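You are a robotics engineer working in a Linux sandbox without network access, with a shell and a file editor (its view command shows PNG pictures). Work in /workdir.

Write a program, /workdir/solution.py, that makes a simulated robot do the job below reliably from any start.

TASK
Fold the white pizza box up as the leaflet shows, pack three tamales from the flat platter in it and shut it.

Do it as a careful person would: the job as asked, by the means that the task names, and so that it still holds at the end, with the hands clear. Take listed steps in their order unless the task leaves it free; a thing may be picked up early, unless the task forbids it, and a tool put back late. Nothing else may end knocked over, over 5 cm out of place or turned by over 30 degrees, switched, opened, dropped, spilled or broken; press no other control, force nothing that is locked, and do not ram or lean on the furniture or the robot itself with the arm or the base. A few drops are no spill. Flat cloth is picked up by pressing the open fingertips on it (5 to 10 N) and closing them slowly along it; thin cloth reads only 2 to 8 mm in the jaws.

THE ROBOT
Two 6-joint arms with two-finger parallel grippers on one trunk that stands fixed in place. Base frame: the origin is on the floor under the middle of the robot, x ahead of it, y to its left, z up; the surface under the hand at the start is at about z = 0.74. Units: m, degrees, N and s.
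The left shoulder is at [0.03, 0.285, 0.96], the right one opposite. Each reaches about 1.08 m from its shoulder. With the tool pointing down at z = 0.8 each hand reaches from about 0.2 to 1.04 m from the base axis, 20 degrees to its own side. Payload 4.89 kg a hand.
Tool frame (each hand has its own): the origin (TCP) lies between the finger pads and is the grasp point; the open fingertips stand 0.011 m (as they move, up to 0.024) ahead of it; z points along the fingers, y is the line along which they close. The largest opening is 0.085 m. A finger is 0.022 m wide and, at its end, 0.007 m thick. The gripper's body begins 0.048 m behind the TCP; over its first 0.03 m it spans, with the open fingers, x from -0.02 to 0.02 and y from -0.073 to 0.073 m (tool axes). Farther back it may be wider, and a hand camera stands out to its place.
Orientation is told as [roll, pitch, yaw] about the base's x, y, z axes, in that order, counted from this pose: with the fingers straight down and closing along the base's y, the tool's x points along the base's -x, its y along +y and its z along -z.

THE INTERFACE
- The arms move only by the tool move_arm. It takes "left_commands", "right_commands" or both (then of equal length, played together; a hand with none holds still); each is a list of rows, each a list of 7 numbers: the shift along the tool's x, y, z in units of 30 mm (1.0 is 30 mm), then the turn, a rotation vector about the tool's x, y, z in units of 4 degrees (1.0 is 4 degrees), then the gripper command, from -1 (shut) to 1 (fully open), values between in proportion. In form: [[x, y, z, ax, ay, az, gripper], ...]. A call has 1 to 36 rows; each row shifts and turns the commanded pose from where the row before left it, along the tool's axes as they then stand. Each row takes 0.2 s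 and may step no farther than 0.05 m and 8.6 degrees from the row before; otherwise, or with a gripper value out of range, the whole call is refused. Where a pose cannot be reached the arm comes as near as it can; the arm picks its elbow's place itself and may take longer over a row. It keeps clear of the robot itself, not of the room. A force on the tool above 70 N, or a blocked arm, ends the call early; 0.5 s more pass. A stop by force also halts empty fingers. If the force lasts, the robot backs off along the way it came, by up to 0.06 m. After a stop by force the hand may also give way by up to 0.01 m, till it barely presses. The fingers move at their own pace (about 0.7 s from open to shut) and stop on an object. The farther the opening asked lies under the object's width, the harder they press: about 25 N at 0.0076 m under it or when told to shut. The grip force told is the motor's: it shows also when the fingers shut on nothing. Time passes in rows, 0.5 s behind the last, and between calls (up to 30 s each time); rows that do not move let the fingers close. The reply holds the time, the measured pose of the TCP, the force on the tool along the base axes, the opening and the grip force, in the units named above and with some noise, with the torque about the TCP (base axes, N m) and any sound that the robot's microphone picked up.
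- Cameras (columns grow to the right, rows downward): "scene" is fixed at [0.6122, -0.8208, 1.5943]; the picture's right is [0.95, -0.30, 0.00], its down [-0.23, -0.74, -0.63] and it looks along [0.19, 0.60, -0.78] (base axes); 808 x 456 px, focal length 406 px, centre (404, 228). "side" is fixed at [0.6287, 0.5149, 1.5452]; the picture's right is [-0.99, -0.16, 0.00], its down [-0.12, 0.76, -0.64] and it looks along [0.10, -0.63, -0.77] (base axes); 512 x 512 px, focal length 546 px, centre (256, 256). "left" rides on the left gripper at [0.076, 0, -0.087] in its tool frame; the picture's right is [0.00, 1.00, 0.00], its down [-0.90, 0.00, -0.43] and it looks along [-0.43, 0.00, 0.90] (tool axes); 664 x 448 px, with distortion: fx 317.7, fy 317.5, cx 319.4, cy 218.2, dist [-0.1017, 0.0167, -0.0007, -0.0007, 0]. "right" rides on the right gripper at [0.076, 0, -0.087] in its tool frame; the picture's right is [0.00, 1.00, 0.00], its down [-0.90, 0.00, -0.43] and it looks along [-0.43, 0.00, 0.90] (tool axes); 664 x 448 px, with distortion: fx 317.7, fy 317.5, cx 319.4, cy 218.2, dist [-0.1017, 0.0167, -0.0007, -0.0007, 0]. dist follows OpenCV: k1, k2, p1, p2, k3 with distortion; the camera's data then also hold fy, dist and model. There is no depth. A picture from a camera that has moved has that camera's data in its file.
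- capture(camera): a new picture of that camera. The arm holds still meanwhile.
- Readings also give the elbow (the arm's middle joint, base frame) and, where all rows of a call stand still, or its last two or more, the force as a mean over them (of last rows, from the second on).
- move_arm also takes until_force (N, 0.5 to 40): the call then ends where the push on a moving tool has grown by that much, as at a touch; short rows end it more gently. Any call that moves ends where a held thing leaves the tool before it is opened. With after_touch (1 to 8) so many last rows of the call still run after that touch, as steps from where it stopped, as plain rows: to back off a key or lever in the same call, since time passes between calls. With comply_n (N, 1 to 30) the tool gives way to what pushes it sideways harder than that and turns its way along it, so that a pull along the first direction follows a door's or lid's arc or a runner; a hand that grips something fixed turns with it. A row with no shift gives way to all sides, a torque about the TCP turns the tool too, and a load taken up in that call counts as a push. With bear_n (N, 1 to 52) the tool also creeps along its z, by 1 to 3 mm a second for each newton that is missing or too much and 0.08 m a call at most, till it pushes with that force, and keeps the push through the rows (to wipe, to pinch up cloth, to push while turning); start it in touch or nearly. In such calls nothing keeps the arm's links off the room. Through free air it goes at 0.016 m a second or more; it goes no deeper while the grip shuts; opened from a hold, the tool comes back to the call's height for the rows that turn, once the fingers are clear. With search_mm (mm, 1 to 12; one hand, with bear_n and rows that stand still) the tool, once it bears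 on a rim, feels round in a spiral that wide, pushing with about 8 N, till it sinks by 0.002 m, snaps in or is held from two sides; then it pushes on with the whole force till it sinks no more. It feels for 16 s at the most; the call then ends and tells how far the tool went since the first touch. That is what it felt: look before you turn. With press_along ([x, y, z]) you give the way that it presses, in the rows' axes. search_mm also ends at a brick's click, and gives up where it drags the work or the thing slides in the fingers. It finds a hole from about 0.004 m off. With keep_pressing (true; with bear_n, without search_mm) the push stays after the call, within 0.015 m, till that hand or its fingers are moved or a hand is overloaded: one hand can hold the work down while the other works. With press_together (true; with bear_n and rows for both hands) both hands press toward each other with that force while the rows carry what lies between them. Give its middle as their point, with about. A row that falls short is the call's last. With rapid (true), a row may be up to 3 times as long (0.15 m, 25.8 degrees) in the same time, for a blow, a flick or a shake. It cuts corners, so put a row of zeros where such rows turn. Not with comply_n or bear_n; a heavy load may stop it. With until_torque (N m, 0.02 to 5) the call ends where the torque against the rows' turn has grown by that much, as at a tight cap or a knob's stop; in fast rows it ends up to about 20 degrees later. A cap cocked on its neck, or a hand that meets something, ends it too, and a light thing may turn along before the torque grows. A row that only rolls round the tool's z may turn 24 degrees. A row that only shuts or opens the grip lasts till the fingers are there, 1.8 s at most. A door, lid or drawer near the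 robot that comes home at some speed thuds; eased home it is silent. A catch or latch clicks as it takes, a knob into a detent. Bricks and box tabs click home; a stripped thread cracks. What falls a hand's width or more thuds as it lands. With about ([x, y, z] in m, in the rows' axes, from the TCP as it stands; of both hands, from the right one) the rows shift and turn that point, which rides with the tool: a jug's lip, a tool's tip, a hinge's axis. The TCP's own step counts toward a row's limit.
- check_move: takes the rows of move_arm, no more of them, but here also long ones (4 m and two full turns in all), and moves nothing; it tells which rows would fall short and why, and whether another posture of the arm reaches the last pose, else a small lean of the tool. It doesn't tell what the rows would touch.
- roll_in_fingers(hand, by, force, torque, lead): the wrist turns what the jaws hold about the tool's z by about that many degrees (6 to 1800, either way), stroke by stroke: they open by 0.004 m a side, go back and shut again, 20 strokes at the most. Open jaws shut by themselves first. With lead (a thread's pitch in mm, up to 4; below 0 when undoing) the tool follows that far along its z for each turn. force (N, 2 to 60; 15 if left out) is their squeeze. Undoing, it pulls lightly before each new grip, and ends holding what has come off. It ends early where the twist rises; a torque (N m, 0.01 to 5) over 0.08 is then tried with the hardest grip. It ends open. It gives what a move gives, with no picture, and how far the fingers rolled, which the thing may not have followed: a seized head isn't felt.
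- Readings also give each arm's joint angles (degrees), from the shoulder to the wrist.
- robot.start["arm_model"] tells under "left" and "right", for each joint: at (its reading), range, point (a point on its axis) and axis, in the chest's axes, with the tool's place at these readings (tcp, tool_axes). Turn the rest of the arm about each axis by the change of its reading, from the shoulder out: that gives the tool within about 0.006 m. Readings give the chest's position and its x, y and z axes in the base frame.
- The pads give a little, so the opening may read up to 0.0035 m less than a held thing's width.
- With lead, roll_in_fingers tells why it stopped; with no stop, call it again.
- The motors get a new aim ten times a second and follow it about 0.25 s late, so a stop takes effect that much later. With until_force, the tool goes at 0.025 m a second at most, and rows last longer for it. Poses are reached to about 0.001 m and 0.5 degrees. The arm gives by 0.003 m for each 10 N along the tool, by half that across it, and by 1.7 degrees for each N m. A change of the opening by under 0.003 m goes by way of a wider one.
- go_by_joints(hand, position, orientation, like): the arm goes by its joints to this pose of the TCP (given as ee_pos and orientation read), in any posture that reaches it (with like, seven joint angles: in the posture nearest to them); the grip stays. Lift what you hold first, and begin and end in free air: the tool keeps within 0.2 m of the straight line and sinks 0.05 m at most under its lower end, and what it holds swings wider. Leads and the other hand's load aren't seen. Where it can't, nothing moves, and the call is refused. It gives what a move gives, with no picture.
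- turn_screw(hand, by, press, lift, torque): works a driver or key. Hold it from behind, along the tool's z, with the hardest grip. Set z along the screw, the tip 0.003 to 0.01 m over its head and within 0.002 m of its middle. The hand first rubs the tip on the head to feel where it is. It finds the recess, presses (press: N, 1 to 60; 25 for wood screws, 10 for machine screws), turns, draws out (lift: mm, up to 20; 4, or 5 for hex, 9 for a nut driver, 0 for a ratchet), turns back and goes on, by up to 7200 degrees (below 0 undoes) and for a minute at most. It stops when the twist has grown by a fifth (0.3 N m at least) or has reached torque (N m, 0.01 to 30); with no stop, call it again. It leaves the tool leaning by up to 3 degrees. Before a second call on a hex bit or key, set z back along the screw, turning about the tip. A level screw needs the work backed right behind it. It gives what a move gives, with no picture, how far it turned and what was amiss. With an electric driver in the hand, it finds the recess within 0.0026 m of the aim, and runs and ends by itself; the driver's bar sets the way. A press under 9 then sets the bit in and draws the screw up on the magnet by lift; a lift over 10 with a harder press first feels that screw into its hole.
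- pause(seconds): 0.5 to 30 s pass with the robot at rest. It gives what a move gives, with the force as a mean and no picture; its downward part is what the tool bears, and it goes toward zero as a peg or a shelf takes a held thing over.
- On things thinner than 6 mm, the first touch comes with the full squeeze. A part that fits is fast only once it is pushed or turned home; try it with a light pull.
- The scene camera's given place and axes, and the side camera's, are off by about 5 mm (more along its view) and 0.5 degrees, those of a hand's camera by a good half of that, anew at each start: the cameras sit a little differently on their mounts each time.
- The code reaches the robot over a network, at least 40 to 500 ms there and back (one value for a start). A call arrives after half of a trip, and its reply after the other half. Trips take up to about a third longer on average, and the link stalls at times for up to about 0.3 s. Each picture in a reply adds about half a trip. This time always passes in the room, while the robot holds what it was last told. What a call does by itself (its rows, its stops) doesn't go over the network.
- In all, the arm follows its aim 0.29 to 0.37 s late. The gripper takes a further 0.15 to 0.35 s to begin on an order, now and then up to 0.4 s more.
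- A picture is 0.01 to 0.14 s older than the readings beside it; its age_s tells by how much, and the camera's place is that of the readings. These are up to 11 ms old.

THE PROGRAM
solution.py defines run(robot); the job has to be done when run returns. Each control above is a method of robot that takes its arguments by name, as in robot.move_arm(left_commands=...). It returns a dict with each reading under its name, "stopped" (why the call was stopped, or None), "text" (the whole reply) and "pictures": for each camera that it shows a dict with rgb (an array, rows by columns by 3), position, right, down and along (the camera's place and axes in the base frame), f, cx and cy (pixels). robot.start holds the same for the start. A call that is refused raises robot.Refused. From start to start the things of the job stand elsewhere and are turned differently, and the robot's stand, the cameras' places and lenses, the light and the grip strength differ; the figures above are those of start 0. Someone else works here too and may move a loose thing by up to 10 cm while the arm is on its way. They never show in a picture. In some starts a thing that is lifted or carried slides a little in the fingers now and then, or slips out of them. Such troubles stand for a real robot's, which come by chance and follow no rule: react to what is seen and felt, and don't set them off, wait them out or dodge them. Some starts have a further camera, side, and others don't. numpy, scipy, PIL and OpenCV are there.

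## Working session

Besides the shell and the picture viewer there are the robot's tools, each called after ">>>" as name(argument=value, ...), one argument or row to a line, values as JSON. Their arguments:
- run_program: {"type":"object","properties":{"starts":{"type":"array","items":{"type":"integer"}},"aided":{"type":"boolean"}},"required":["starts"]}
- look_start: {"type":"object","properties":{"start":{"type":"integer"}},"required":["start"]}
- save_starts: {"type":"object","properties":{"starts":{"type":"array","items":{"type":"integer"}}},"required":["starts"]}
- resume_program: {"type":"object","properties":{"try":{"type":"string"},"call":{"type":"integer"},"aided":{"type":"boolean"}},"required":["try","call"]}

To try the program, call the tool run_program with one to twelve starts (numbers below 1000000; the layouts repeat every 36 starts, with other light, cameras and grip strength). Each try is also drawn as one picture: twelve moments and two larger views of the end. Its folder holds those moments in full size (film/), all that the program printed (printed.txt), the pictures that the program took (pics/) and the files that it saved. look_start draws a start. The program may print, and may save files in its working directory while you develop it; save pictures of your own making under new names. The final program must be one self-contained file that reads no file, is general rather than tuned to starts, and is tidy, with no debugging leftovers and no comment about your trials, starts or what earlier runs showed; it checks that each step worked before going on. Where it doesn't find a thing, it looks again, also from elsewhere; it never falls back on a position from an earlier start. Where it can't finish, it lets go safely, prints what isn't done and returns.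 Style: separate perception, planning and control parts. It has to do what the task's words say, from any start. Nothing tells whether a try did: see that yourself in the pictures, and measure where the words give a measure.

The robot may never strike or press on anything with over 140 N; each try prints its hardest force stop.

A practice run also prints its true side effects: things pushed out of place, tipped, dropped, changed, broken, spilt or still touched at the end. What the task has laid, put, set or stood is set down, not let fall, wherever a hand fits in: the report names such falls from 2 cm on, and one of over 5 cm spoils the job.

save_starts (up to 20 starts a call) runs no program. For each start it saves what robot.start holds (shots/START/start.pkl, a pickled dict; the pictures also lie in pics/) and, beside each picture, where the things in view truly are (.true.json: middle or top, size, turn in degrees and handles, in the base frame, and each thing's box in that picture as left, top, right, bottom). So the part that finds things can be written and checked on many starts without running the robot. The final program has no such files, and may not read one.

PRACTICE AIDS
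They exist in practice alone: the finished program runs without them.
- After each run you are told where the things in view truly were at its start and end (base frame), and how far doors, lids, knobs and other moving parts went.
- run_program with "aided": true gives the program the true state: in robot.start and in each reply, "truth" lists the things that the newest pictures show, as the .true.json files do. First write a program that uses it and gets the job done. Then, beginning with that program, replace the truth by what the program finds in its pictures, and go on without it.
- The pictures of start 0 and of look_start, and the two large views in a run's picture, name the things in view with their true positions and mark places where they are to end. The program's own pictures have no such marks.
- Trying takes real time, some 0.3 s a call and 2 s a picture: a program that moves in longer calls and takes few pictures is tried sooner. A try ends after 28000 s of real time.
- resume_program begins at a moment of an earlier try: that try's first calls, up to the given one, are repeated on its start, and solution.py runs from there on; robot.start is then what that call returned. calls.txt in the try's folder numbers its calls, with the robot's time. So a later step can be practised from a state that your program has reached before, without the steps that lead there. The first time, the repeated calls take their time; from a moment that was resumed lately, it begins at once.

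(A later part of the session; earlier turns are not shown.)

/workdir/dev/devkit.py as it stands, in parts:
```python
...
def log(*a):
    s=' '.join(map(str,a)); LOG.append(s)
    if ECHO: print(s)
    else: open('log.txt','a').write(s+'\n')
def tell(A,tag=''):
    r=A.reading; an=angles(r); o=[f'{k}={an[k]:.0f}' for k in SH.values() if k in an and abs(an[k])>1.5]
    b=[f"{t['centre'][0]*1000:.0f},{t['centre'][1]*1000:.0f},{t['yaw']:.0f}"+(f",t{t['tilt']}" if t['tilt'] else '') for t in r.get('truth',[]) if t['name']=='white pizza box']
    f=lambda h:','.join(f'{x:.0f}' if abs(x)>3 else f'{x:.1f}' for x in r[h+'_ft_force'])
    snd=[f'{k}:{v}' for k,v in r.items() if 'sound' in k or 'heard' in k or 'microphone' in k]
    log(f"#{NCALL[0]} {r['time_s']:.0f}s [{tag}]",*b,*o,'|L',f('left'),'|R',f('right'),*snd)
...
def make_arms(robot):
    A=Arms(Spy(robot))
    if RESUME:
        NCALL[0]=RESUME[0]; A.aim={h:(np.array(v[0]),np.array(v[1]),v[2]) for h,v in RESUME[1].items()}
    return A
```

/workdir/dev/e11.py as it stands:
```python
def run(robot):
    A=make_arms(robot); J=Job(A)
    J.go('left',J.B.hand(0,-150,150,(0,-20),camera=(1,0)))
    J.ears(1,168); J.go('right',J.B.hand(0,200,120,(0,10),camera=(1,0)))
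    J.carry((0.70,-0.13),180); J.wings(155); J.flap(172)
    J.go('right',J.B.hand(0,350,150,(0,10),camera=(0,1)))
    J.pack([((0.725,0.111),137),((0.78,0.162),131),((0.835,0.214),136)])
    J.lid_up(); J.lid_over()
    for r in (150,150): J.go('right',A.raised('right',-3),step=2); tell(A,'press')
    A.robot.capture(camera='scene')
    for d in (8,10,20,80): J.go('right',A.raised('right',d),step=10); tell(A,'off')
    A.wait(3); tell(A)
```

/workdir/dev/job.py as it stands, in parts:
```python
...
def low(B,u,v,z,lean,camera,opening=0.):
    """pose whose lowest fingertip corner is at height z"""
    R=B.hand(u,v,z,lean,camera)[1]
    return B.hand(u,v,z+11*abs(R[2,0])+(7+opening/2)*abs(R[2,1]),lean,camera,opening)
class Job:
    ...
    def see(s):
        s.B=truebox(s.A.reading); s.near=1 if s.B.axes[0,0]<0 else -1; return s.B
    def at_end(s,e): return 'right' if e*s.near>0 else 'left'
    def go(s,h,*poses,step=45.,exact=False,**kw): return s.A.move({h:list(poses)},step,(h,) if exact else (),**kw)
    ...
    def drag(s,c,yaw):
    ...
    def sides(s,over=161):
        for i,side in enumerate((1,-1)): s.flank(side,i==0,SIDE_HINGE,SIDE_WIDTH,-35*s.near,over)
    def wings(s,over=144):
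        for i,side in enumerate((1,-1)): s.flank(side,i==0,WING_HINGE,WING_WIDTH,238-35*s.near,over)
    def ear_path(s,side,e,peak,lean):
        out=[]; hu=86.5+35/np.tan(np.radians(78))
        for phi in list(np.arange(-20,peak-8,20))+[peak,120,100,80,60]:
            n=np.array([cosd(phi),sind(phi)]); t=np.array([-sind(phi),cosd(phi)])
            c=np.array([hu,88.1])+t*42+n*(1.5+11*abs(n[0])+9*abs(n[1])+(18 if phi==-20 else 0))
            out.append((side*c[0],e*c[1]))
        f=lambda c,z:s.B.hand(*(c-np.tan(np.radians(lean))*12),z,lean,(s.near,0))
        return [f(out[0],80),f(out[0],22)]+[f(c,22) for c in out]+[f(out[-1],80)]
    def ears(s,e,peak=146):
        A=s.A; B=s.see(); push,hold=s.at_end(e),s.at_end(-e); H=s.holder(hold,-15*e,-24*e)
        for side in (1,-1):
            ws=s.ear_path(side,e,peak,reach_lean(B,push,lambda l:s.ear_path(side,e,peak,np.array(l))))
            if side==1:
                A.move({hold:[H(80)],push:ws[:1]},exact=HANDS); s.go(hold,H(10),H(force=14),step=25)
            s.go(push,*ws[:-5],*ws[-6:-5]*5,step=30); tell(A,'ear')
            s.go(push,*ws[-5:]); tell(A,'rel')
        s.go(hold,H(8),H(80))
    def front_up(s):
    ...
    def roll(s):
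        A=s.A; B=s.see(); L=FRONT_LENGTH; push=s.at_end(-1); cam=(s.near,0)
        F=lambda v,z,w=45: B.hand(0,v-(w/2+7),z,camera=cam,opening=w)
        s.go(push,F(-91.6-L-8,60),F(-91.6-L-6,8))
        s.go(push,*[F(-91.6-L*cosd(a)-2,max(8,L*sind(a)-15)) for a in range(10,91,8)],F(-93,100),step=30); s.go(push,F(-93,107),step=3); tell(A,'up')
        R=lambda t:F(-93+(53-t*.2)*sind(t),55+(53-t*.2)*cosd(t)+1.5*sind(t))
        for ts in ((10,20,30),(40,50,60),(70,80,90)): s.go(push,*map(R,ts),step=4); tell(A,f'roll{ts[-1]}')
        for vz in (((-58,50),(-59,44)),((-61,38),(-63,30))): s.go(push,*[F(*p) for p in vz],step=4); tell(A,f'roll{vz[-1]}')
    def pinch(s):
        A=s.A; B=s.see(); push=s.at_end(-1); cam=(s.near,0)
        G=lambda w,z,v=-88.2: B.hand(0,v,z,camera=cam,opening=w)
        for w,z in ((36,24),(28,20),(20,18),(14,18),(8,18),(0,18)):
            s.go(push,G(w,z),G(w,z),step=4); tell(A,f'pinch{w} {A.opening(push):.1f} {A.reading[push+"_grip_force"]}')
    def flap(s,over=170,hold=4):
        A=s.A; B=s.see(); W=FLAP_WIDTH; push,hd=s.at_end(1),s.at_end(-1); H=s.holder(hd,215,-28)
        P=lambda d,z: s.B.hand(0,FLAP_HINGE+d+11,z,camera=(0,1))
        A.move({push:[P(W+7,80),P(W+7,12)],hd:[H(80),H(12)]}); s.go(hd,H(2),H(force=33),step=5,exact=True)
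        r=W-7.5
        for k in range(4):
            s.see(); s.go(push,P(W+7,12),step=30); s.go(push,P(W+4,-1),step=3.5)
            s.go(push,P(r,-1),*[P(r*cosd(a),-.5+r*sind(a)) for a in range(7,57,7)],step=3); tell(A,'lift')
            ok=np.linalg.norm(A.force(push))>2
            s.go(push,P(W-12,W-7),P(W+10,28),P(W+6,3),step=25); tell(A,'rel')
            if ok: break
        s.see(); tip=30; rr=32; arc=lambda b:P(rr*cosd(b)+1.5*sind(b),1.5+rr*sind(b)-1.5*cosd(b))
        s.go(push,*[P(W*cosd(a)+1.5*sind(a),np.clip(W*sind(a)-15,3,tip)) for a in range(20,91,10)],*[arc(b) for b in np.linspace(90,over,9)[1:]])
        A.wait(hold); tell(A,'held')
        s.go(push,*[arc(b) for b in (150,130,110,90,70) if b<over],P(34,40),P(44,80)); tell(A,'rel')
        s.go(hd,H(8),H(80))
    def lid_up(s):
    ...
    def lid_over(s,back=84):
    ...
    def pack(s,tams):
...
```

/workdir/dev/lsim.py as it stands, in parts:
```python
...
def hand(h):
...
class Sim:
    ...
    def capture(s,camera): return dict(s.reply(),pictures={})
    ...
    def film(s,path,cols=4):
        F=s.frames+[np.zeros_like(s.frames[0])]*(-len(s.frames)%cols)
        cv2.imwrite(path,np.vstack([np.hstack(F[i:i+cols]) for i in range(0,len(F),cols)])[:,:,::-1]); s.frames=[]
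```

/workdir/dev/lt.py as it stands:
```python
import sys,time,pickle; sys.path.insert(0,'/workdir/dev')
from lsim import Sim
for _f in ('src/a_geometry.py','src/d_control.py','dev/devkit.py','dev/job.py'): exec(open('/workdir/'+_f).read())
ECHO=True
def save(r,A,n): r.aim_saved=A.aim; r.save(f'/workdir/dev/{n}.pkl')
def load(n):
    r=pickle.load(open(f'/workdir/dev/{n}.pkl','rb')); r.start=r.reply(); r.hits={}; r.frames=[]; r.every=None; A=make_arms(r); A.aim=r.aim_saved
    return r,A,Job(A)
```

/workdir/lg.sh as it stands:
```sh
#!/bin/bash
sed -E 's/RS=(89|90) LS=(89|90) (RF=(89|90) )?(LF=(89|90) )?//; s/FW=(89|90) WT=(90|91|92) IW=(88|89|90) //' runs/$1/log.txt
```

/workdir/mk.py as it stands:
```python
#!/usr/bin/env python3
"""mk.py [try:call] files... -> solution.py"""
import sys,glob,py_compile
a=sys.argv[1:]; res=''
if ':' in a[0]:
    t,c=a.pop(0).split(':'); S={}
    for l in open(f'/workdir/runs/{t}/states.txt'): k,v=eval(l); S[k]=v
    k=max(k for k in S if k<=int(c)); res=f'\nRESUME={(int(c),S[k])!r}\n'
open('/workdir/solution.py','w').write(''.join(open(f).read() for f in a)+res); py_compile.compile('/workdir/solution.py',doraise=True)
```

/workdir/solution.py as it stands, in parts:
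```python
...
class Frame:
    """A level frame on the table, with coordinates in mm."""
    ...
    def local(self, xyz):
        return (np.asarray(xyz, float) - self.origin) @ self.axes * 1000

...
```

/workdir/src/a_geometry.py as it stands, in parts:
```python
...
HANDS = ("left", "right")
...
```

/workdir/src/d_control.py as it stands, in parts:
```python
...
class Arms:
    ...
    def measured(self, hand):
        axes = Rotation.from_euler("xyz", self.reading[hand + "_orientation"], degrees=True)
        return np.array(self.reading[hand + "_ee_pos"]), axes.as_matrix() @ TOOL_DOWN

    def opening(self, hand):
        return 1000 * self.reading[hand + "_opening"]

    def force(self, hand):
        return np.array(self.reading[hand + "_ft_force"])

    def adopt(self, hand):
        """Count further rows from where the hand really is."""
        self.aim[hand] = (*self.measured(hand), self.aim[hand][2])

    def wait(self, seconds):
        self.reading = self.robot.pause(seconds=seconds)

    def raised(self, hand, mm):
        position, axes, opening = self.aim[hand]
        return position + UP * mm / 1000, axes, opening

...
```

View /workdir/pics/a.png

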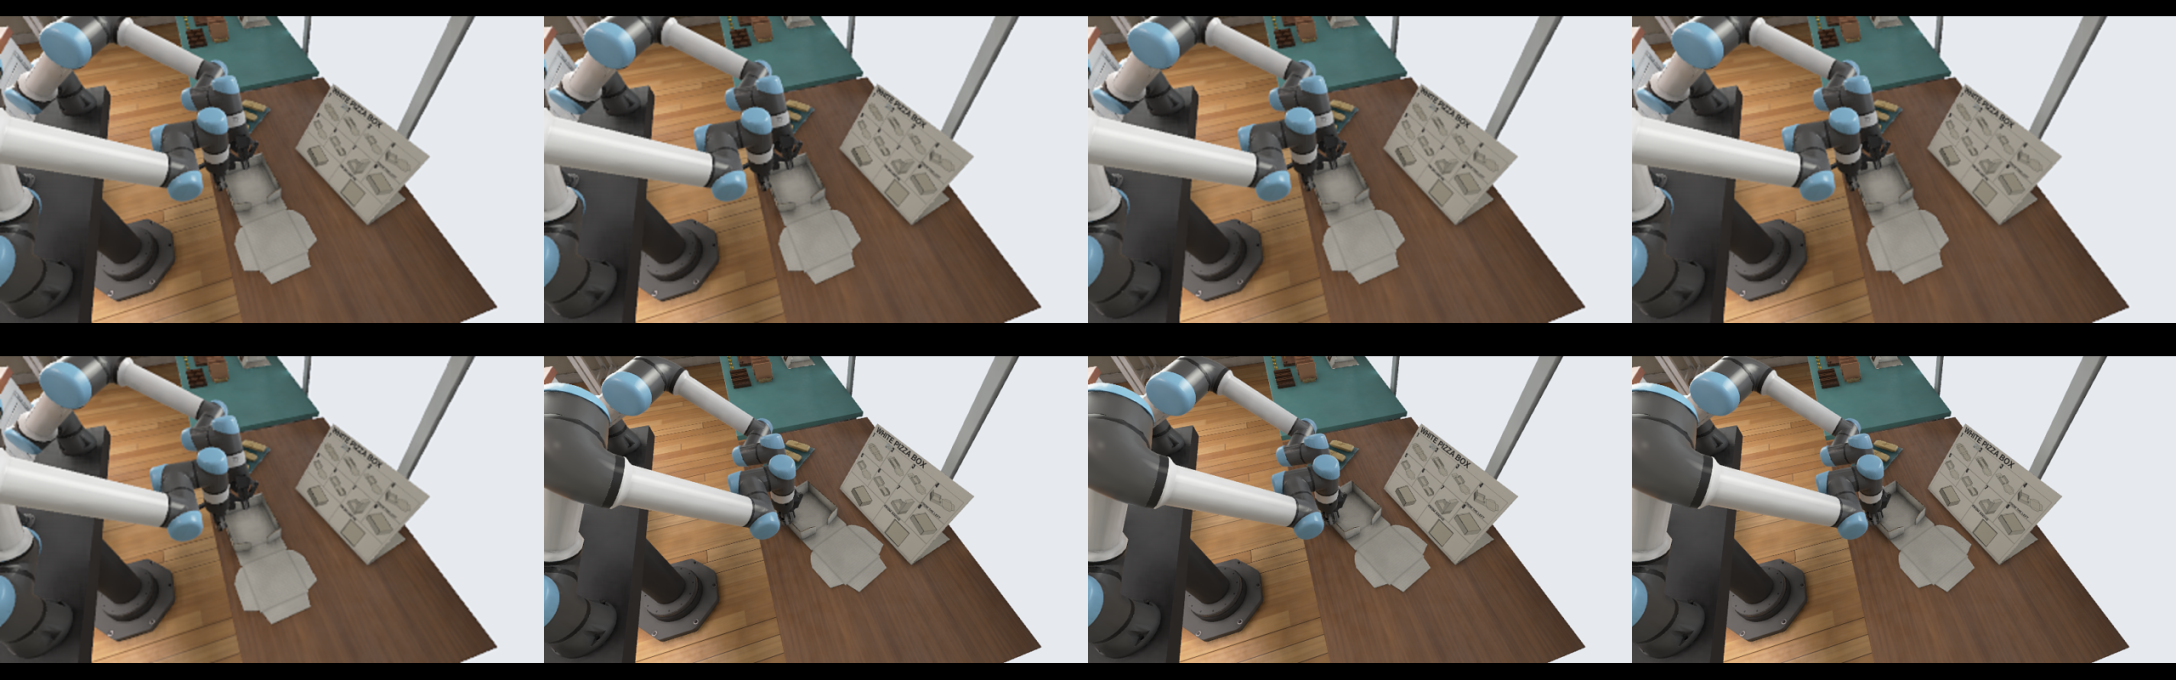

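```bash
cd /workdir && python3 - <<'E'
exec(open('dev/lt.py').read())
B=Frame([0.703,-0.219,0.74],-174)
for t in ('020','022'):
  for l in open(f'runs/{t}_start0/states.txt').readlines()[-4:]:
    k,v=eval(l); print(t,k,{h:B.local(v[h][0]).round() for h in v})
E
cat runs/022_start0/resid.txt; tail -c 600 solution.py
```

```text
020 65 {'left': array([  1., -88.,  42.]), 'right': array([-72., -76.,  56.])}
020 66 {'left': array([  1., -88.,  42.]), 'right': array([-72., -76., 122.])}
020 67 {'left': array([  1., -88.,  42.]), 'right': array([-28.,  50., 152.])}
020 68 {'left': array([  1., -88., 142.]), 'right': array([-28.,  50., 152.])}
022 72 {'left': array([   0., -157.,  172.]), 'right': array([-28.,  50., 152.])}
022 73 {'left': array([  1., -24., 106.]), 'right': array([141., 116., 104.])}
022 74 {'left': array([  1., -24.,  21.]), 'right': array([141., 116., 104.])}
022 75 {'left': array([  1., -24.,  21.]), 'right': array([ 38., -13.,  40.])}
75 right [27.9 66.5 -5.5] [ 4.16  5.46 -2.02]
for d in (8,10,20,80): J.go('right',A.raised('right',d),step=10); tell(A,'off')
    A.wait(3); tell(A)

RESUME=(71, {'left': ([0.6928016778217955, -0.13202011132543062, 0.8821417109729742], [[-0.9952368330450044, -0.09748664601138952, 0.0], [-0.09748664601138952, 0.9952368330450044, 0.0], [0.0, 0.0, -1.0]], 40.0), 'right': ([0.7360234020053722, -0.26553431483682116, 0.8920079624195402], [[0.09038804421762806, -0.9952368330450044, -0.03651914036586952], [-0.9227675230695094, -0.09748664601138951, 0.37282227966902987], [-0.3746065934159121, -3.4965989976768045e-17, -0.9271838545667873]], 0.0)})
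```

```bash
cd /workdir && python3 - <<'E'
s=open('dev/devkit.py').read()
s=s.replace("    return A\n","""        for h in HANDS:
            d=(A.measured(h)[0]-A.aim[h][0])*1000; log('resume',h,d.round(1))
            if np.linalg.norm(d)>5 and np.linalg.norm(A.force(h))<4: A.adopt(h)
    return A
""")
open('dev/devkit.py','w').write(s)
s=open('dev/job.py').read()
s=s.replace("hu=86.5+35/np.tan(np.radians(78))","hu=88")
open('dev/job.py','w').write(s)
E
sed -i 's/J.ears(1,168)/J.ears(1,163)/' dev/e11.py; ./mk.py 020_start0:71 src/a_geometry.py src/d_control.py dev/devkit.py dev/job.py dev/e11.py
```

```text
(no output)
```

>>> resume_program(
  try="020_start0",
  call=71,
  aided=true,
)

```text
start 0: the program crashed; ended at 178 s after 4 calls; force stops 0; side effects: tamale box is still touched; tamale box right side is still touched; picture: runs/023_start0/film.png
truly, at the start (base frame, m): white pizza box middle [0.751, -0.257, 0.741], turned -171.0 degrees; tamale middle [0.725, 0.111, 0.759], turned 137.0 degrees; white pizza box inside top [0.751, -0.258, 0.743], turned -171.0 degrees; tamale middle [0.835, 0.214, 0.759], turned 136.0 degrees; tamale middle [0.78, 0.162, 0.759], turned 131.0 degrees; white pizza box right side middle [0.639, -0.274, 0.741], turned to 0.0 degrees (shut 90.0, open 0.0); white pizza box right back ear middle [0.657, -0.39, 0.741], turned to 0.0 degrees (shut 90.0, open 0.0); white pizza box right front ear middle [0.621, -0.158, 0.741], turned to -0.0 degrees (shut 90.0, open 0.0); flat platter middle [0.78, 0.162, 0.744], turned 133.0 degrees; white pizza box back wall middle [0.769, -0.373, 0.741], turned to -0.0 degrees (shut 90.0, open 0.0); white pizza box front wall middle [0.733, -0.14, 0.741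], turned to -0.0 degrees (shut 90.0, open 0.0); white pizza box right lid wing middle [0.685, -0.504, 0.741], turned to 0.0 degrees (shut 90.0, open 0.0); white pizza box wall top middle [0.728, -0.11, 0.741], turned to -0.0 degrees (shut 90.0, open 0.0); white pizza box inner wall middle [0.724, -0.081, 0.741], turned to -0.0 degrees (shut 90.0, open 0.0); white pizza box lid middle [0.786, -0.485, 0.741], turned to 0.0 degrees (shut 90.0, open 0.0); white pizza box left side middle [0.863, -0.239, 0.741], turned to 0.0 degrees (shut 90.0, open 0.0)
truly, at the end (base frame, m): white pizza box middle [0.762, -0.173, 0.742], turned -155.0 degrees; tamale middle [0.725, 0.111, 0.759], turned 137.0 degrees; white pizza box inside top [0.763, -0.175, 0.743], turned -155.0 degrees; tamale middle [0.835, 0.214, 0.759], turned 136.0 degrees; tamale middle [0.78, 0.162, 0.759], turned 131.0 degrees; white pizza box right side middle [0.685, -0.209, 0.768], turned to 91.4 degrees (shut 90.0, open 0.0); white pizza box right front ear middle [0.674, -0.117, 0.767], turned to 89.6 degrees (shut 90.0, open 0.0); white pizza box inner wall middle [0.726, -0.096, 0.768], turned to 88.8 degrees (shut 90.0, open 0.0); white pizza box front wall middle [0.723, -0.09, 0.768], turned to 89.5 degrees (shut 90.0, open 0.0); white pizza box wall top middle [0.725, -0.093, 0.795], turned to 90.4 degrees (shut 90.0, open 0.0); white pizza box right back ear middle [0.75, -0.282, 0.767], turned to 79.7 degrees (shut 90.0, open 0.0); white pizza box left side middle [0.841, -0.136, 0.768], turned to 89.7 degrees (shut 90.0, open 0.0); white pizza box back wall middle [0.813, -0.28, 0.742], turned to 0.1 degrees (shut 90.0, open 0.0); white pizza box left back ear middle [0.855, -0.234, 0.768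], turned to 77.5 degrees (shut 90.0, open 0.0); white pizza box right lid wing middle [0.769, -0.429, 0.742], turned to 0.0 degrees (shut 90.0, open 0.0); white pizza box lid middle [0.86, -0.382, 0.742], turned to -0.1 degrees (shut 90.0, open 0.0)
truly, parts that move: white pizza box right side turns from 90 (shut) to 0 (open) degrees: 0 at the start, 0 to 91.4 on the way, 91.4 at the end; white pizza box right back ear turns from 90 (shut) to 0 (open) degrees: 0 at the start, 0 to 79.9 on the way, 79.7 at the end; white pizza box right front ear turns from 90 (shut) to 0 (open) degrees: -0 at the start, -0 to 89.6 on the way, 89.6 at the end; white pizza box back wall turns from 90 (shut) to 0 (open) degrees: -0 at the start, -1.1 to 0.1 on the way, 0.1 at the end; white pizza box front wall turns from 90 (shut) to 0 (open) degrees: -0 at the start, -0 to 89.8 on the way, 89.5 at the end; white pizza box right lid wing turns from 90 (shut) to 0 (open) degrees: 0 at the start, 0 to 0.1 on the way, 0 at the end; white pizza box wall top turns from 90 (shut) to 0 (open) degrees: -0 at the start, -0 to 93.1 on the way, 90.4 at the end; white pizza box inner wall turns from 90 (shut) to 0 (open) degrees: -0 at the start, -0 to 88.8 on the way, 88.8 at the end
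Traceback (most recent call last):
  File "solution.py", line 393, in run
    J.ears(1,163); J.go('right',J.B.hand(0,200,120,(0,10),camera=(1,0)))
    ~~~~~~^^^^^^^
  File "solution.py", line 308, in ears
    s.go(push,*ws[:-5],*ws[-6:-5]*5,step=30); tell(A,'ear')
    ~~~~^^^^^^^^^^^^^^^^^^^^^^^^^^^^^^^^^^^^
  File "solution.py", line 261, in go
    def go(s,h,*poses,step=45.,exact=False,**kw): return s.A.move({h:list(poses)},step,(h,) if exact else (),**kw)
                                                         ~~~~~~~~^^^^^^^^^^^^^^^^^^^^^^^^^^^^^^^^^^^^^^^^^^^^^^^^^
  File "solution.py", line 220, in _m
    try: return _move(s,*a,**k)
                ~~~~~^^^^^^^^^^
  File "solution.py", line 139, in move
    self._check_reached(part)
    ~~~~~~~~~~~~~~~~~~~^^^^^^
  File "solution.py", line 155, in _check_reached
    raise Trouble(short[0])
<run_path>.Trouble: right hand out of reach, approached as far as the arm can: row 14 (row 14: the arm would meet the other arm; short by 0.015 m and 0.0 degrees)
```

```bash
cd /workdir && ./lg.sh 023_start0
```

```text
resume left [-2.  -1.2  0.1]
resume right [ 23.9  90.8 -19.9]
#75 {'right hand out of reach, approached as far as the arm can': 'row 14 (row 14: the arm would meet the other arm; short by 0.015 m and 0.0 degrees)'}
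```

```bash
cd /workdir && python3 - <<'E'
s=open('dev/job.py').read()
s=s.replace("hu=88","hu=89.5").replace("def ears(s,e,peak=146)","def ears(s,e,peak=162)")
s=s.replace("F=lambda v,z,w=45: B.hand(0,v-","F=lambda v,z,w=45: B.hand(35*s.near,v-")
a=s.index("    def pinch(s):"); b=s.index("    def flap(")
s=s[:a]+'''    def pinch(s):
        A=s.A; B=s.see(); push,hold=s.at_end(-1),s.at_end(1); m=s.near; cam=(m,0)
        G=lambda w,z,B=B: B.hand(35*m,-88.2,z,camera=cam,opening=w)
        s.go(push,*[G(w,z) for w,z in ((36,24),(28,20),(20,18),(14,18),(9,18)) for _ in range(3)],step=4); tell(A,f'pinch {A.opening(push):.1f}')
        s.go(hold,A.raised(hold,25),step=10); T=lambda z,v=-85: low(B,-62*m,v,z,(-5*m,33),(0,1))
        s.go(hold,T(90,15),T(75),T(62),exact=True); tell(A,'over')
        for z in (44,38,32,27):
            s.go(hold,T(z),step=2); tell(A,f'press{z}')
            if 'heard' in A.reading: break
        s.go(hold,T(z-4),step=2); tell(A,'more')
        s.go(hold,T(62),step=8); s.go(hold,T(90),T(110,40),B.hand(0,200,120,(0,10),(0,1))); tell(A,'off')
    def shift(s,c,yaw):
        A=s.A; m=s.near; hd=s.at_end(-1); N=Frame([*c,0.74],yaw); G=lambda w,z: N.hand(35*m,-88.2,z,camera=(m,0),opening=w)
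        s.go(hd,G(4,18),step=12,exact=True); s.go(hd,*[G(40,18)]*3,G(40,110)); tell(A,'carried')
'''+s[b:]
s=s.replace("T=lambda z,v=-85: low(B,-62*m,v,z,(-5*m,33),(0,1))","T=lambda z,v=-96.5: low(B,-62*m,v,z,(-5*m,33),(0,1))")
open('dev/job.py','w').write(s)
E
cat > dev/t3.py <<'E'
exec(open('/workdir/dev/lt.py').read())
r=Sim(c=(0.675,-0.205),yaw=180,edge=0.574); A=make_arms(r); J=Job(A); ECHO=False; log=lambda *a:None
J.sides(); J.ears(1); J.ears(-1); J.front_up(); log=print; tell(A); print(r.hits); r.hits={}; J.roll(); save(r,A,'s4')
r.views=[(-90,10,(0,-70,90),1.1),(0,10,(0,-70,90),1.1)]; r.every=4; J.pinch(); print(r.hits); r.film('pics/a.png')
E
python3 dev/t3.py
```

```text
#36 101s [] 678,-206,-179 RS=81 LS=81 RF=90 LF=89 RB=89 LB=89 FW=15 |L 0.0,0.0,0.0 |R -0.3,-2.5,30
{('right_backa', 'right back ear0'): np.float64(2.4), ('right_backa', 'left back ear0'): np.float64(1.7), ('left_backb', 'right front ear0'): np.float64(2.6), ('left_backb', 'left front ear0'): np.float64(2.9)}
#39 108s [up] 678,-206,-179 RS=81 LS=81 RF=90 LF=89 RB=89 LB=88 FW=86 WT=6 IW=5 |L -0.2,1.5,0.0 |R -0.2,-2.3,30
#40 111s [roll30] 678,-207,-179 RS=79 LS=79 RF=98 LF=98 RB=88 LB=88 FW=92 WT=13 IW=12 |L 0.1,0.3,8 |R -0.1,-1.7,30
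#41 113s [roll60] 678,-209,-179 RS=77 LS=77 RF=114 LF=114 RB=88 LB=88 FW=96 WT=31 IW=12 |L 0.2,0.5,8 |R -0.0,-1.2,30
#42 115s [roll90] 678,-209,-179 RS=86 LS=86 RF=101 LF=100 RB=88 LB=88 FW=87 WT=78 IW=11 |L -1.0,-1.0,6 |R -0.0,-1.1,30
#43 116s [roll(-59, 44)] 678,-209,-179 RS=91 LS=91 RF=91 LF=90 RB=88 LB=88 FW=86 WT=93 IW=14 |L -2.2,-2.5,13 |R -0.0,-1.1,30
#44 118s [roll(-63, 30)] 678,-209,-179 RS=91 LS=91 RF=89 LF=89 RB=88 LB=88 FW=89 WT=95 IW=51 |L -0.8,-3,10 |R -0.0,-1.0,30
#45 122s [pinch 16.5] 678,-205,-179 RS=89 LS=89 RF=90 LF=90 RB=88 LB=88 FW=89 WT=80 IW=88 |L -0.1,2.1,7 |R -0.1,-0.1,30
#47 126s [over] 678,-206,-179 RS=89 LS=89 RF=90 LF=90 RB=88 LB=88 FW=90 WT=75 IW=97 |L -0.3,2.6,7 |R 0.0,0.0,0.0
#48 128s [press44] 678,-206,-179 RS=89 LS=89 RF=90 LF=90 RB=88 LB=88 FW=90 WT=75 IW=97 |L -0.3,3.0,7 |R -0.3,-0.9,22
#49 130s [press38] 678,-206,-179 RS=89 LS=89 RF=90 LF=90 RB=88 LB=88 FW=90 WT=75 IW=97 |L -0.3,3,7 |R 0.7,-1.8,31
#50 131s [press32] 678,-206,-179 RS=89 LS=89 RF=90 LF=90 RB=88 LB=88 FW=89 WT=76 IW=97 |L -0.3,4,7 |R 1.4,-3,39
#51 132s [press27] 678,-206,-179 RS=89 LS=89 RF=90 LF=90 RB=88 LB=88 FW=89 WT=76 IW=97 |L -0.3,4,7 |R 1.9,-5,47
#52 133s [more] 678,-206,-179 RS=89 LS=89 RF=90 LF=90 RB=88 LB=88 FW=89 WT=76 IW=96 |L -0.3,4,7 |R 1.1,-6,53
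#54 137s [off] 679,-206,-179 RS=89 LS=89 RF=90 LF=90 RB=88 LB=88 FW=90 WT=73 IW=100 |L -0.2,2.2,6 |R 0.0,0.0,0.0
{('left_backb', 'inner wall1'): np.float64(14.9), ('left_backb', 'inner wall0'): np.float64(32.5)}
```

View /workdir/pics/a.png

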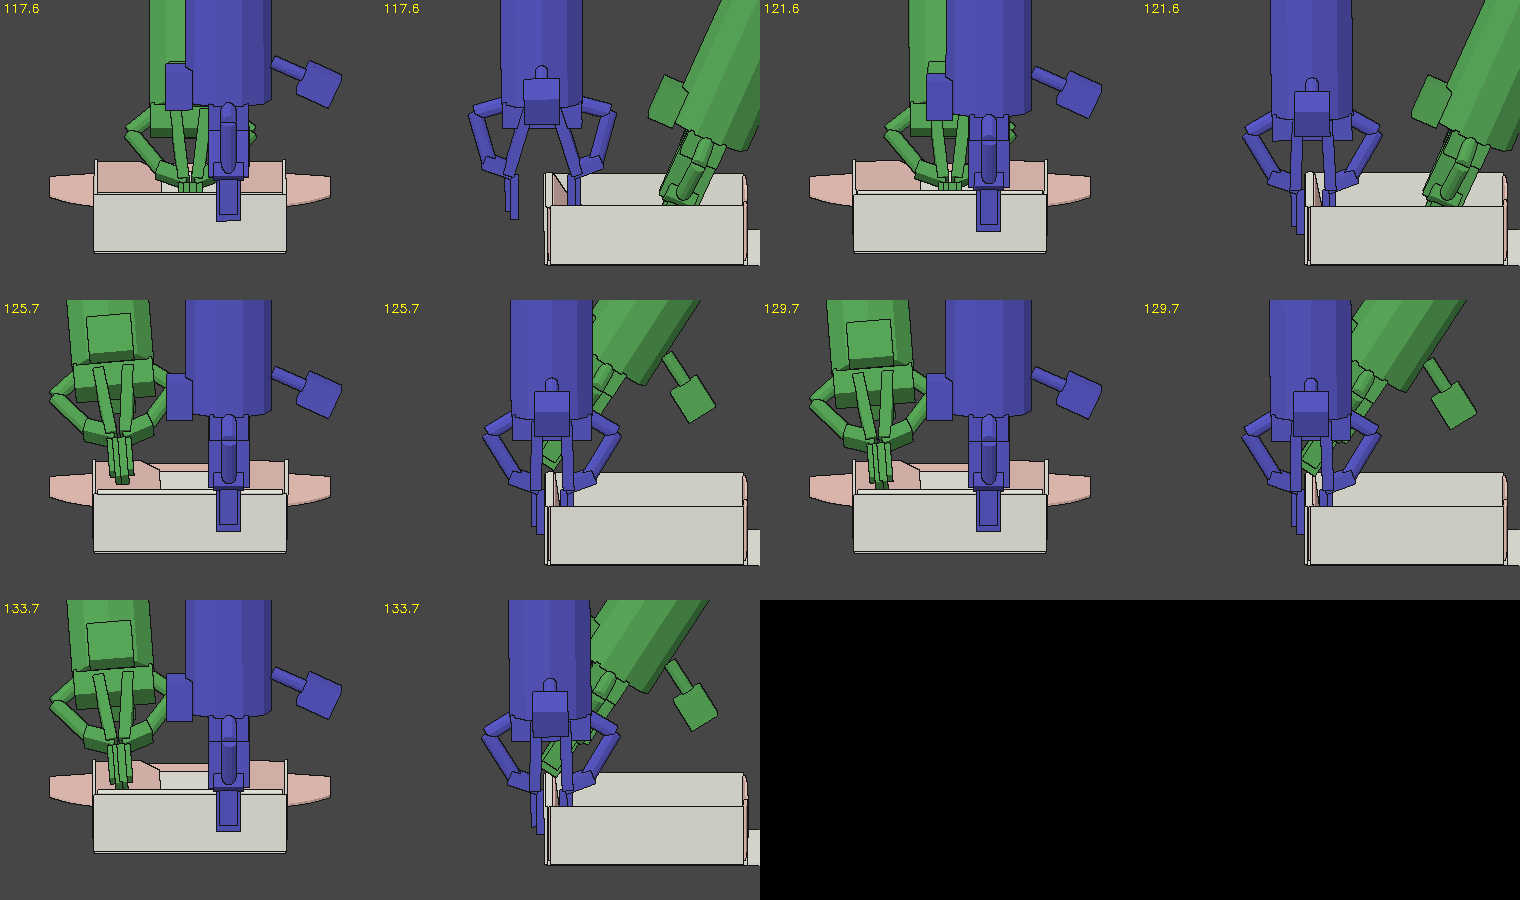

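```bash
cd /workdir && python3 - <<'E'
s=open('dev/job.py').read()
s=s.replace("T=lambda z,v=-96.5: low(B,-62*m,v,z,(-5*m,33),(0,1))","T=lambda z,v=-86: B.hand(-62*m,v,z,(-5*m,29),(0,1))").replace("s.go(hold,T(90,15),T(75),T(62),exact=True)","s.go(hold,T(95,15),T(80),T(68),exact=True)").replace("s.go(hold,T(62),step=8)","s.go(hold,T(68),step=8)")
open('dev/job.py','w').write(s)
open('dev/devkit.py','a').write('''
def variant(tag):
    import os
    for k in range(99):
        try: os.mkdir(f'/tmp/var_{tag}_{k}'); log('variant',k); return k
        except FileExistsError: pass
''')
E
cat > dev/e11.py <<'E'
def run(robot):
    A=make_arms(robot); J=Job(A); wing,flap=((155,172),(135,172),(118,160))[variant('a')%3]
    J.drag((0.665,-0.195),178); J.sides(); J.ears(1); J.ears(-1); J.front_up(); J.roll(); J.pinch()
    J.shift((0.69,-0.115),180); J.wings(wing); J.flap(flap)
    J.go('right',J.B.hand(0,350,150,(0,10),camera=(0,1)))
    J.pack([((0.725,0.111),137),((0.78,0.162),131),((0.835,0.214),136)])
    J.lid_up(); J.lid_over()
    for r in (150,150): J.go('right',A.raised('right',-3),step=2); tell(A,'press')
    A.robot.capture(camera='scene')
    for d in (8,10,20,80): J.go('right',A.raised('right',d),step=10); tell(A,'off')
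    A.wait(3); tell(A)
E
./mk.py src/a_geometry.py src/d_control.py dev/devkit.py dev/job.py dev/e11.py
```

```text
(no output)
```

>>> run_program(
  starts=[0,36,72],
  aided=true,
)

```text
start 0: the program crashed; ended at 20 s after 7 calls; force stops 1, the hardest at 70 N; side effects: tamale box is still touched; picture: runs/024_start0/film.png
truly, at the start (base frame, m): white pizza box middle [0.751, -0.257, 0.741], turned -171.0 degrees; tamale middle [0.725, 0.111, 0.759], turned 137.0 degrees; white pizza box inside top [0.751, -0.258, 0.743], turned -171.0 degrees; tamale middle [0.835, 0.214, 0.759], turned 136.0 degrees; tamale middle [0.78, 0.162, 0.759], turned 131.0 degrees; white pizza box right side middle [0.639, -0.274, 0.741], turned to 0.0 degrees (shut 90.0, open 0.0); white pizza box right back ear middle [0.657, -0.39, 0.741], turned to 0.0 degrees (shut 90.0, open 0.0); white pizza box right front ear middle [0.621, -0.158, 0.741], turned to -0.0 degrees (shut 90.0, open 0.0); flat platter middle [0.78, 0.162, 0.744], turned 133.0 degrees; white pizza box back wall middle [0.769, -0.373, 0.741], turned to -0.0 degrees (shut 90.0, open 0.0); white pizza box front wall middle [0.733, -0.14, 0.741], turned to -0.0 degrees (shut 90.0, open 0.0); white pizza box right lid wing middle [0.685, -0.504, 0.741], turned to 0.0 degrees (shut 90.0, open 0.0); white pizza box wall top middle [0.728, -0.11, 0.741], turned to -0.0 degrees (shut 90.0, open 0.0); white pizza box inner wall middle [0.724, -0.081, 0.741], turned to -0.0 degrees (shut 90.0, open 0.0); white pizza box lid middle [0.786, -0.485, 0.741], turned to 0.0 degrees (shut 90.0, open 0.0); white pizza box left side middle [0.863, -0.239, 0.741], turned to 0.0 degrees (shut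 90.0, open 0.0)
truly, at the end (base frame, m): white pizza box middle [0.686, -0.211, 0.741], turned -178.0 degrees; tamale middle [0.725, 0.111, 0.759], turned 137.0 degrees; white pizza box inside top [0.687, -0.212, 0.743], turned -178.0 degrees; tamale middle [0.835, 0.214, 0.759], turned 136.0 degrees; tamale middle [0.78, 0.162, 0.759], turned 131.0 degrees; white pizza box right side middle [0.573, -0.215, 0.742], turned to 0.1 degrees (shut 90.0, open 0.0); white pizza box front wall middle [0.682, -0.092, 0.742], turned to 0.1 degrees (shut 90.0, open 0.0); white pizza box wall top middle [0.681, -0.062, 0.742], turned to 0.5 degrees (shut 90.0, open 0.0); white pizza box right front ear middle [0.569, -0.097, 0.742], turned to 0.0 degrees (shut 90.0, open 0.0); white pizza box right back ear middle [0.578, -0.332, 0.742], turned to 0.2 degrees (shut 90.0, open 0.0); white pizza box left side middle [0.8, -0.206, 0.742], turned to 0.3 degrees (shut 90.0, open 0.0); white pizza box inner wall middle [0.68, -0.033, 0.742], turned to -0.0 degrees (shut 90.0, open 0.0); white pizza box left front ear middle [0.795, -0.089, 0.742], turned to 0.1 degrees (shut 90.0, open 0.0); white pizza box back wall middle [0.691, -0.329, 0.742], turned to 0.0 degrees (shut 90.0, open 0.0); white pizza box left back ear middle [0.804, -0.324, 0.742], turned to 0.3 degrees (shut 90.0, open 0.0); white pizza box right lid wing middle [0.592, -0.449, 0.742], turned to 0.1 degrees (shut 90.0, open 0.0)
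truly, parts that move: white pizza box right side turns from 90 (shut) to 0 (open) degrees: 0 at the start, 0 to 0.2 on the way, 0.1 at the end; white pizza box right back ear turns from 90 (shut) to 0 (open) degrees: 0 at the start, 0 to 0.2 on the way, 0.2 at the end; white pizza box right front ear turns from 90 (shut) to 0 (open) degrees: -0 at the start, -0 to -0 on the way, 0 at the end; white pizza box back wall turns from 90 (shut) to 0 (open) degrees: -0 at the start, -0 to 0.1 on the way, 0 at the end; white pizza box front wall turns from 90 (shut) to 0 (open) degrees: -0 at the start, -0.1 to 0.1 on the way, 0.1 at the end; white pizza box right lid wing turns from 90 (shut) to 0 (open) degrees: 0 at the start, 0 to 0.1 on the way, 0.1 at the end; white pizza box wall top turns from 90 (shut) to 0 (open) degrees: -0 at the start, -0 to 0.5 on the way, 0.5 at the end; white pizza box inner wall turns from 90 (shut) to 0 (open) degrees: -0 at the start, -0 to -0 on the way, -0 at the end
Traceback (most recent call last):
  File "solution.py", line 407, in run
    J.drag((0.665,-0.195),178); J.sides(); J.ears(1); J.ears(-1); J.front_up(); J.roll(); J.pinch()
                                ~~~~~~~^^
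  File "solution.py", line 297, in sides
    for i,side in enumerate((1,-1)): s.flank(side,i==0,SIDE_HINGE,SIDE_WIDTH,-35*s.near,over)
                                     ~~~~~~~^^^^^^^^^^^^^^^^^^^^^^^^^^^^^^^^^^^^^^^^^^^^^^^^^
  File "solution.py", line 288, in flank
    A.move({'left':[H(force=33,du=4*side)],'right':[P(r,-1)]+[P(r*cosd(a),-.5+r*sind(a)) for a in range(7,57,7)]},{'left':2,'right':3.5}); tell(A,'lift')
    ~~~~~~^^^^^^^^^^^^^^^^^^^^^^^^^^^^^^^^^^^^^^^^^^^^^^^^^^^^^^^^^^^^^^^^^^^^^^^^^^^^^^^^^^^^^^^^^^^^^^^^^^^^^^^^^^^^^^^^^^^^^^^^^^^^^^^
  File "solution.py", line 220, in _m
    try: return _move(s,*a,**k)
                ~~~~~^^^^^^^^^^
  File "solution.py", line 146, in move
    raise Trouble(stopped)
<run_path>.Trouble: stopped in row 6 (left hand): the force on the tool passed its limit at 70 N (the readings are from after the stop); the commanded pose is now the measured one

start 36: the program ran to its end; ended at 415 s after 140 calls; force stops 0; side effects: none; picture: runs/024_start36/film.png
truly, at the start (base frame, m): white pizza box middle [0.751, -0.257, 0.741], turned -171.0 degrees; tamale middle [0.725, 0.111, 0.759], turned 137.0 degrees; white pizza box inside top [0.751, -0.258, 0.743], turned -171.0 degrees; tamale middle [0.835, 0.214, 0.759], turned 136.0 degrees; tamale middle [0.78, 0.162, 0.759], turned 131.0 degrees; white pizza box right front ear middle [0.621, -0.158, 0.741], turned to -0.0 degrees (shut 90.0, open 0.0); white pizza box right side middle [0.639, -0.274, 0.741], turned to 0.0 degrees (shut 90.0, open 0.0); white pizza box front wall middle [0.733, -0.14, 0.741], turned to -0.0 degrees (shut 90.0, open 0.0); white pizza box wall top middle [0.728, -0.11, 0.741], turned to -0.0 degrees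 (shut 90.0, open 0.0); white pizza box inner wall middle [0.724, -0.081, 0.741], turned to -0.0 degrees (shut 90.0, open 0.0); white pizza box right back ear middle [0.657, -0.39, 0.741], turned to 0.0 degrees (shut 90.0, open 0.0); flat platter middle [0.78, 0.162, 0.744], turned 133.0 degrees; white pizza box back wall middle [0.769, -0.373, 0.741], turned to -0.0 degrees (shut 90.0, open 0.0); white pizza box left front ear middle [0.845, -0.123, 0.741], turned to -0.0 degrees (shut 90.0, open 0.0); white pizza box left side middle [0.863, -0.239, 0.741], turned to 0.0 degrees (shut 90.0, open 0.0); white pizza box right lid wing middle [0.685, -0.504, 0.741], turned to 0.0 degrees (shut 90.0, open 0.0)
truly, at the end (base frame, m): white pizza box middle [0.68, -0.099, 0.741], turned 172.0 degrees; tamale middle [0.687, -0.056, 0.754], turned 172.0 degrees; white pizza box inside top [0.68, -0.101, 0.743], turned 172.0 degrees; tamale middle [0.681, -0.106, 0.754], turned 172.0 degrees; tamale middle [0.672, -0.162, 0.754], turned 172.0 degrees; white pizza box inner wall middle [0.705, 0.073, 0.765], turned to 0.4 degrees (shut 90.0, open 0.0); white pizza box wall top middle [0.701, 0.046, 0.756], turned to 4.6 degrees (shut 90.0, open 0.0); white pizza box front wall middle [0.697, 0.017, 0.748], turned to 14.1 degrees (shut 90.0, open 0.0); white pizza box left front ear middle [0.756, -0.01, 0.771], turned to 68.6 degrees (shut 90.0, open 0.0); white pizza box right front ear middle [0.633, 0.001, 0.771], turned to 82.0 degrees (shut 90.0, open 0.0); flat platter middle [0.78, 0.162, 0.744], turned 133.0 degrees; white pizza box left side middle [0.769, -0.112, 0.768], turned to 84.3 degrees (shut 90.0, open 0.0); white pizza box right side middle [0.592,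 -0.087, 0.768], turned to 83.0 degrees (shut 90.0, open 0.0); white pizza box left back ear middle [0.727, -0.197, 0.771], turned to 85.5 degrees (shut 90.0, open 0.0); white pizza box right back ear middle [0.608, -0.18, 0.771], turned to 87.1 degrees (shut 90.0, open 0.0); white pizza box back wall middle [0.664, -0.216, 0.747], turned to 11.6 degrees (shut 90.0, open 0.0)
truly, parts that move: white pizza box right front ear turns from 90 (shut) to 0 (open) degrees: -0 at the start, -50.2 to 160 on the way, 82 at the end; white pizza box right side turns from 90 (shut) to 0 (open) degrees: 0 at the start, 0 to 152.4 on the way, 83 at the end; white pizza box front wall turns from 90 (shut) to 0 (open) degrees: -0 at the start, -0.1 to 38.2 on the way, 14.1 at the end; white pizza box wall top turns from 90 (shut) to 0 (open) degrees: -0 at the start, -0 to 18 on the way, 4.6 at the end; white pizza box inner wall turns from 90 (shut) to 0 (open) degrees: -0 at the start, -0.8 to 13.7 on the way, 0.4 at the end; white pizza box right back ear turns from 90 (shut) to 0 (open) degrees: 0 at the start, -50.1 to 161.9 on the way, 87.1 at the end; white pizza box back wall turns from 90 (shut) to 0 (open) degrees: -0 at the start, -0.1 to 11.6 on the way, 11.6 at the end; white pizza box left front ear turns from 90 (shut) to 0 (open) degrees: -0 at the start, -28.4 to 160.3 on the way, 68.6 at the end

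start 72: the program crashed; ended at 85 s after 28 calls; force stops 1, the hardest at 70 N; side effects: tamale box is still touched; picture: runs/024_start72/film.png
truly, at the start (base frame, m): white pizza box middle [0.751, -0.257, 0.741], turned -171.0 degrees; tamale middle [0.725, 0.111, 0.759], turned 137.0 degrees; white pizza box inside top [0.751, -0.258, 0.743], turned -171.0 degrees; tamale middle [0.835, 0.214, 0.759], turned 136.0 degrees; tamale middle [0.78, 0.162, 0.759], turned 131.0 degrees; white pizza box right front ear middle [0.621, -0.158, 0.741], turned to -0.0 degrees (shut 90.0, open 0.0); white pizza box right side middle [0.639, -0.274, 0.741], turned to 0.0 degrees (shut 90.0, open 0.0); white pizza box front wall middle [0.733, -0.14, 0.741], turned to -0.0 degrees (shut 90.0, open 0.0); white pizza box wall top middle [0.728, -0.11, 0.741], turned to -0.0 degrees (shut 90.0, open 0.0); flat platter middle [0.78, 0.162, 0.744], turned 133.0 degrees; white pizza box inner wall middle [0.724, -0.081, 0.741], turned to -0.0 degrees (shut 90.0, open 0.0); white pizza box right back ear middle [0.657, -0.39, 0.741], turned to 0.0 degrees (shut 90.0, open 0.0); white pizza box back wall middle [0.769, -0.373, 0.741], turned to -0.0 degrees (shut 90.0, open 0.0); white pizza box left front ear middle [0.845, -0.123, 0.741], turned to -0.0 degrees (shut 90.0, open 0.0); white pizza box left side middle [0.863, -0.239, 0.741], turned to 0.0 degrees (shut 90.0, open 0.0); white pizza box left back ear middle [0.881, -0.355, 0.741], turned to 0.0 degrees (shut 90.0, open 0.0)
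truly, at the end (base frame, m): white pizza box middle [0.686, -0.209, 0.741], turned -178.0 degrees; tamale middle [0.725, 0.111, 0.759], turned 137.0 degrees; white pizza box inside top [0.686, -0.211, 0.743], turned -178.0 degrees; tamale middle [0.835, 0.214, 0.759], turned 136.0 degrees; tamale middle [0.78, 0.162, 0.759], turned 131.0 degrees; white pizza box right front ear middle [0.578, -0.099, 0.766], turned to -26.4 degrees (shut 90.0, open 0.0); white pizza box left back ear middle [0.753, -0.298, 0.773], turned to 83.9 degrees (shut 90.0, open 0.0); white pizza box right back ear middle [0.628, -0.302, 0.772], turned to 86.0 degrees (shut 90.0, open 0.0); white pizza box left side middle [0.778, -0.205, 0.768], turned to 78.9 degrees (shut 90.0, open 0.0); white pizza box right side middle [0.596, -0.213, 0.768], turned to 81.3 degrees (shut 90.0, open 0.0); white pizza box back wall middle [0.691, -0.327, 0.742], turned to 0.1 degrees (shut 90.0, open 0.0); white pizza box front wall middle [0.681, -0.091, 0.742], turned to 0.1 degrees (shut 90.0, open 0.0); white pizza box left front ear middle [0.778, -0.088, 0.767], turned to -10.1 degrees (shut 90.0, open 0.0); white pizza box wall top middle [0.68, -0.061, 0.742], turned to 0.5 degrees (shut 90.0, open 0.0); white pizza box inner wall middle [0.679, -0.032, 0.742], turned to -0.0 degrees (shut 90.0, open 0.0); white pizza box lid middle [0.696, -0.44, 0.742], turned to -0.1 degrees (shut 90.0, open 0.0)
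truly, parts that move: white pizza box right front ear turns from 90 (shut) to 0 (open) degrees: -0 at the start, -54.7 to -0 on the way, -26.4 at the end; white pizza box right side turns from 90 (shut) to 0 (open) degrees: 0 at the start, 0 to 153.7 on the way, 81.3 at the end; white pizza box front wall turns from 90 (shut) to 0 (open) degrees: -0 at the start, -0.1 to 0.1 on the way, 0.1 at the end; white pizza box wall top turns from 90 (shut) to 0 (open) degrees: -0 at the start, -0 to 0.6 on the way, 0.5 at the end; white pizza box inner wall turns from 90 (shut) to 0 (open) degrees: -0 at the start, -0 to -0 on the way, -0 at the end; white pizza box right back ear turns from 90 (shut) to 0 (open) degrees: 0 at the start, -54.7 to 161.4 on the way, 86 at the end; white pizza box back wall turns from 90 (shut) to 0 (open) degrees: -0 at the start, -0 to 0.2 on the way, 0.1 at the end; white pizza box left front ear turns from 90 (shut) to 0 (open) degrees: -0 at the start, -26 to -0 on the way, -10.1 at the end
Traceback (most recent call last):
  File "solution.py", line 407, in run
    J.drag((0.665,-0.195),178); J.sides(); J.ears(1); J.ears(-1); J.front_up(); J.roll(); J.pinch()
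                                                      ~~~~~~^^^^
  File "solution.py", line 313, in ears
    A.move({hold:[H(80)],push:ws[:1]},exact=HANDS); s.go(hold,H(10),H(force=14),step=25)
                                                    ~~~~^^^^^^^^^^^^^^^^^^^^^^^^^^^^^^^^
  File "solution.py", line 267, in go
    def go(s,h,*poses,step=45.,exact=False,**kw): return s.A.move({h:list(poses)},step,(h,) if exact else (),**kw)
                                                         ~~~~~~~~^^^^^^^^^^^^^^^^^^^^^^^^^^^^^^^^^^^^^^^^^^^^^^^^^
  File "solution.py", line 220, in _m
    try: return _move(s,*a,**k)
                ~~~~~^^^^^^^^^^
  File "solution.py", line 146, in move
    raise Trouble(stopped)
<run_path>.Trouble: stopped in row 4 (right hand): the force on the tool passed its limit at 70 N (the readings are from after the stop); the commanded pose is now the measured one
```

```bash
cd /workdir && ./lg.sh 024_start0 | tail -n +22; head -1 runs/024_*/log.txt
```

```text
==> runs/024_start0/log.txt <==
variant 1

==> runs/024_start36/log.txt <==
variant 0

==> runs/024_start72/log.txt <==
variant 2
```

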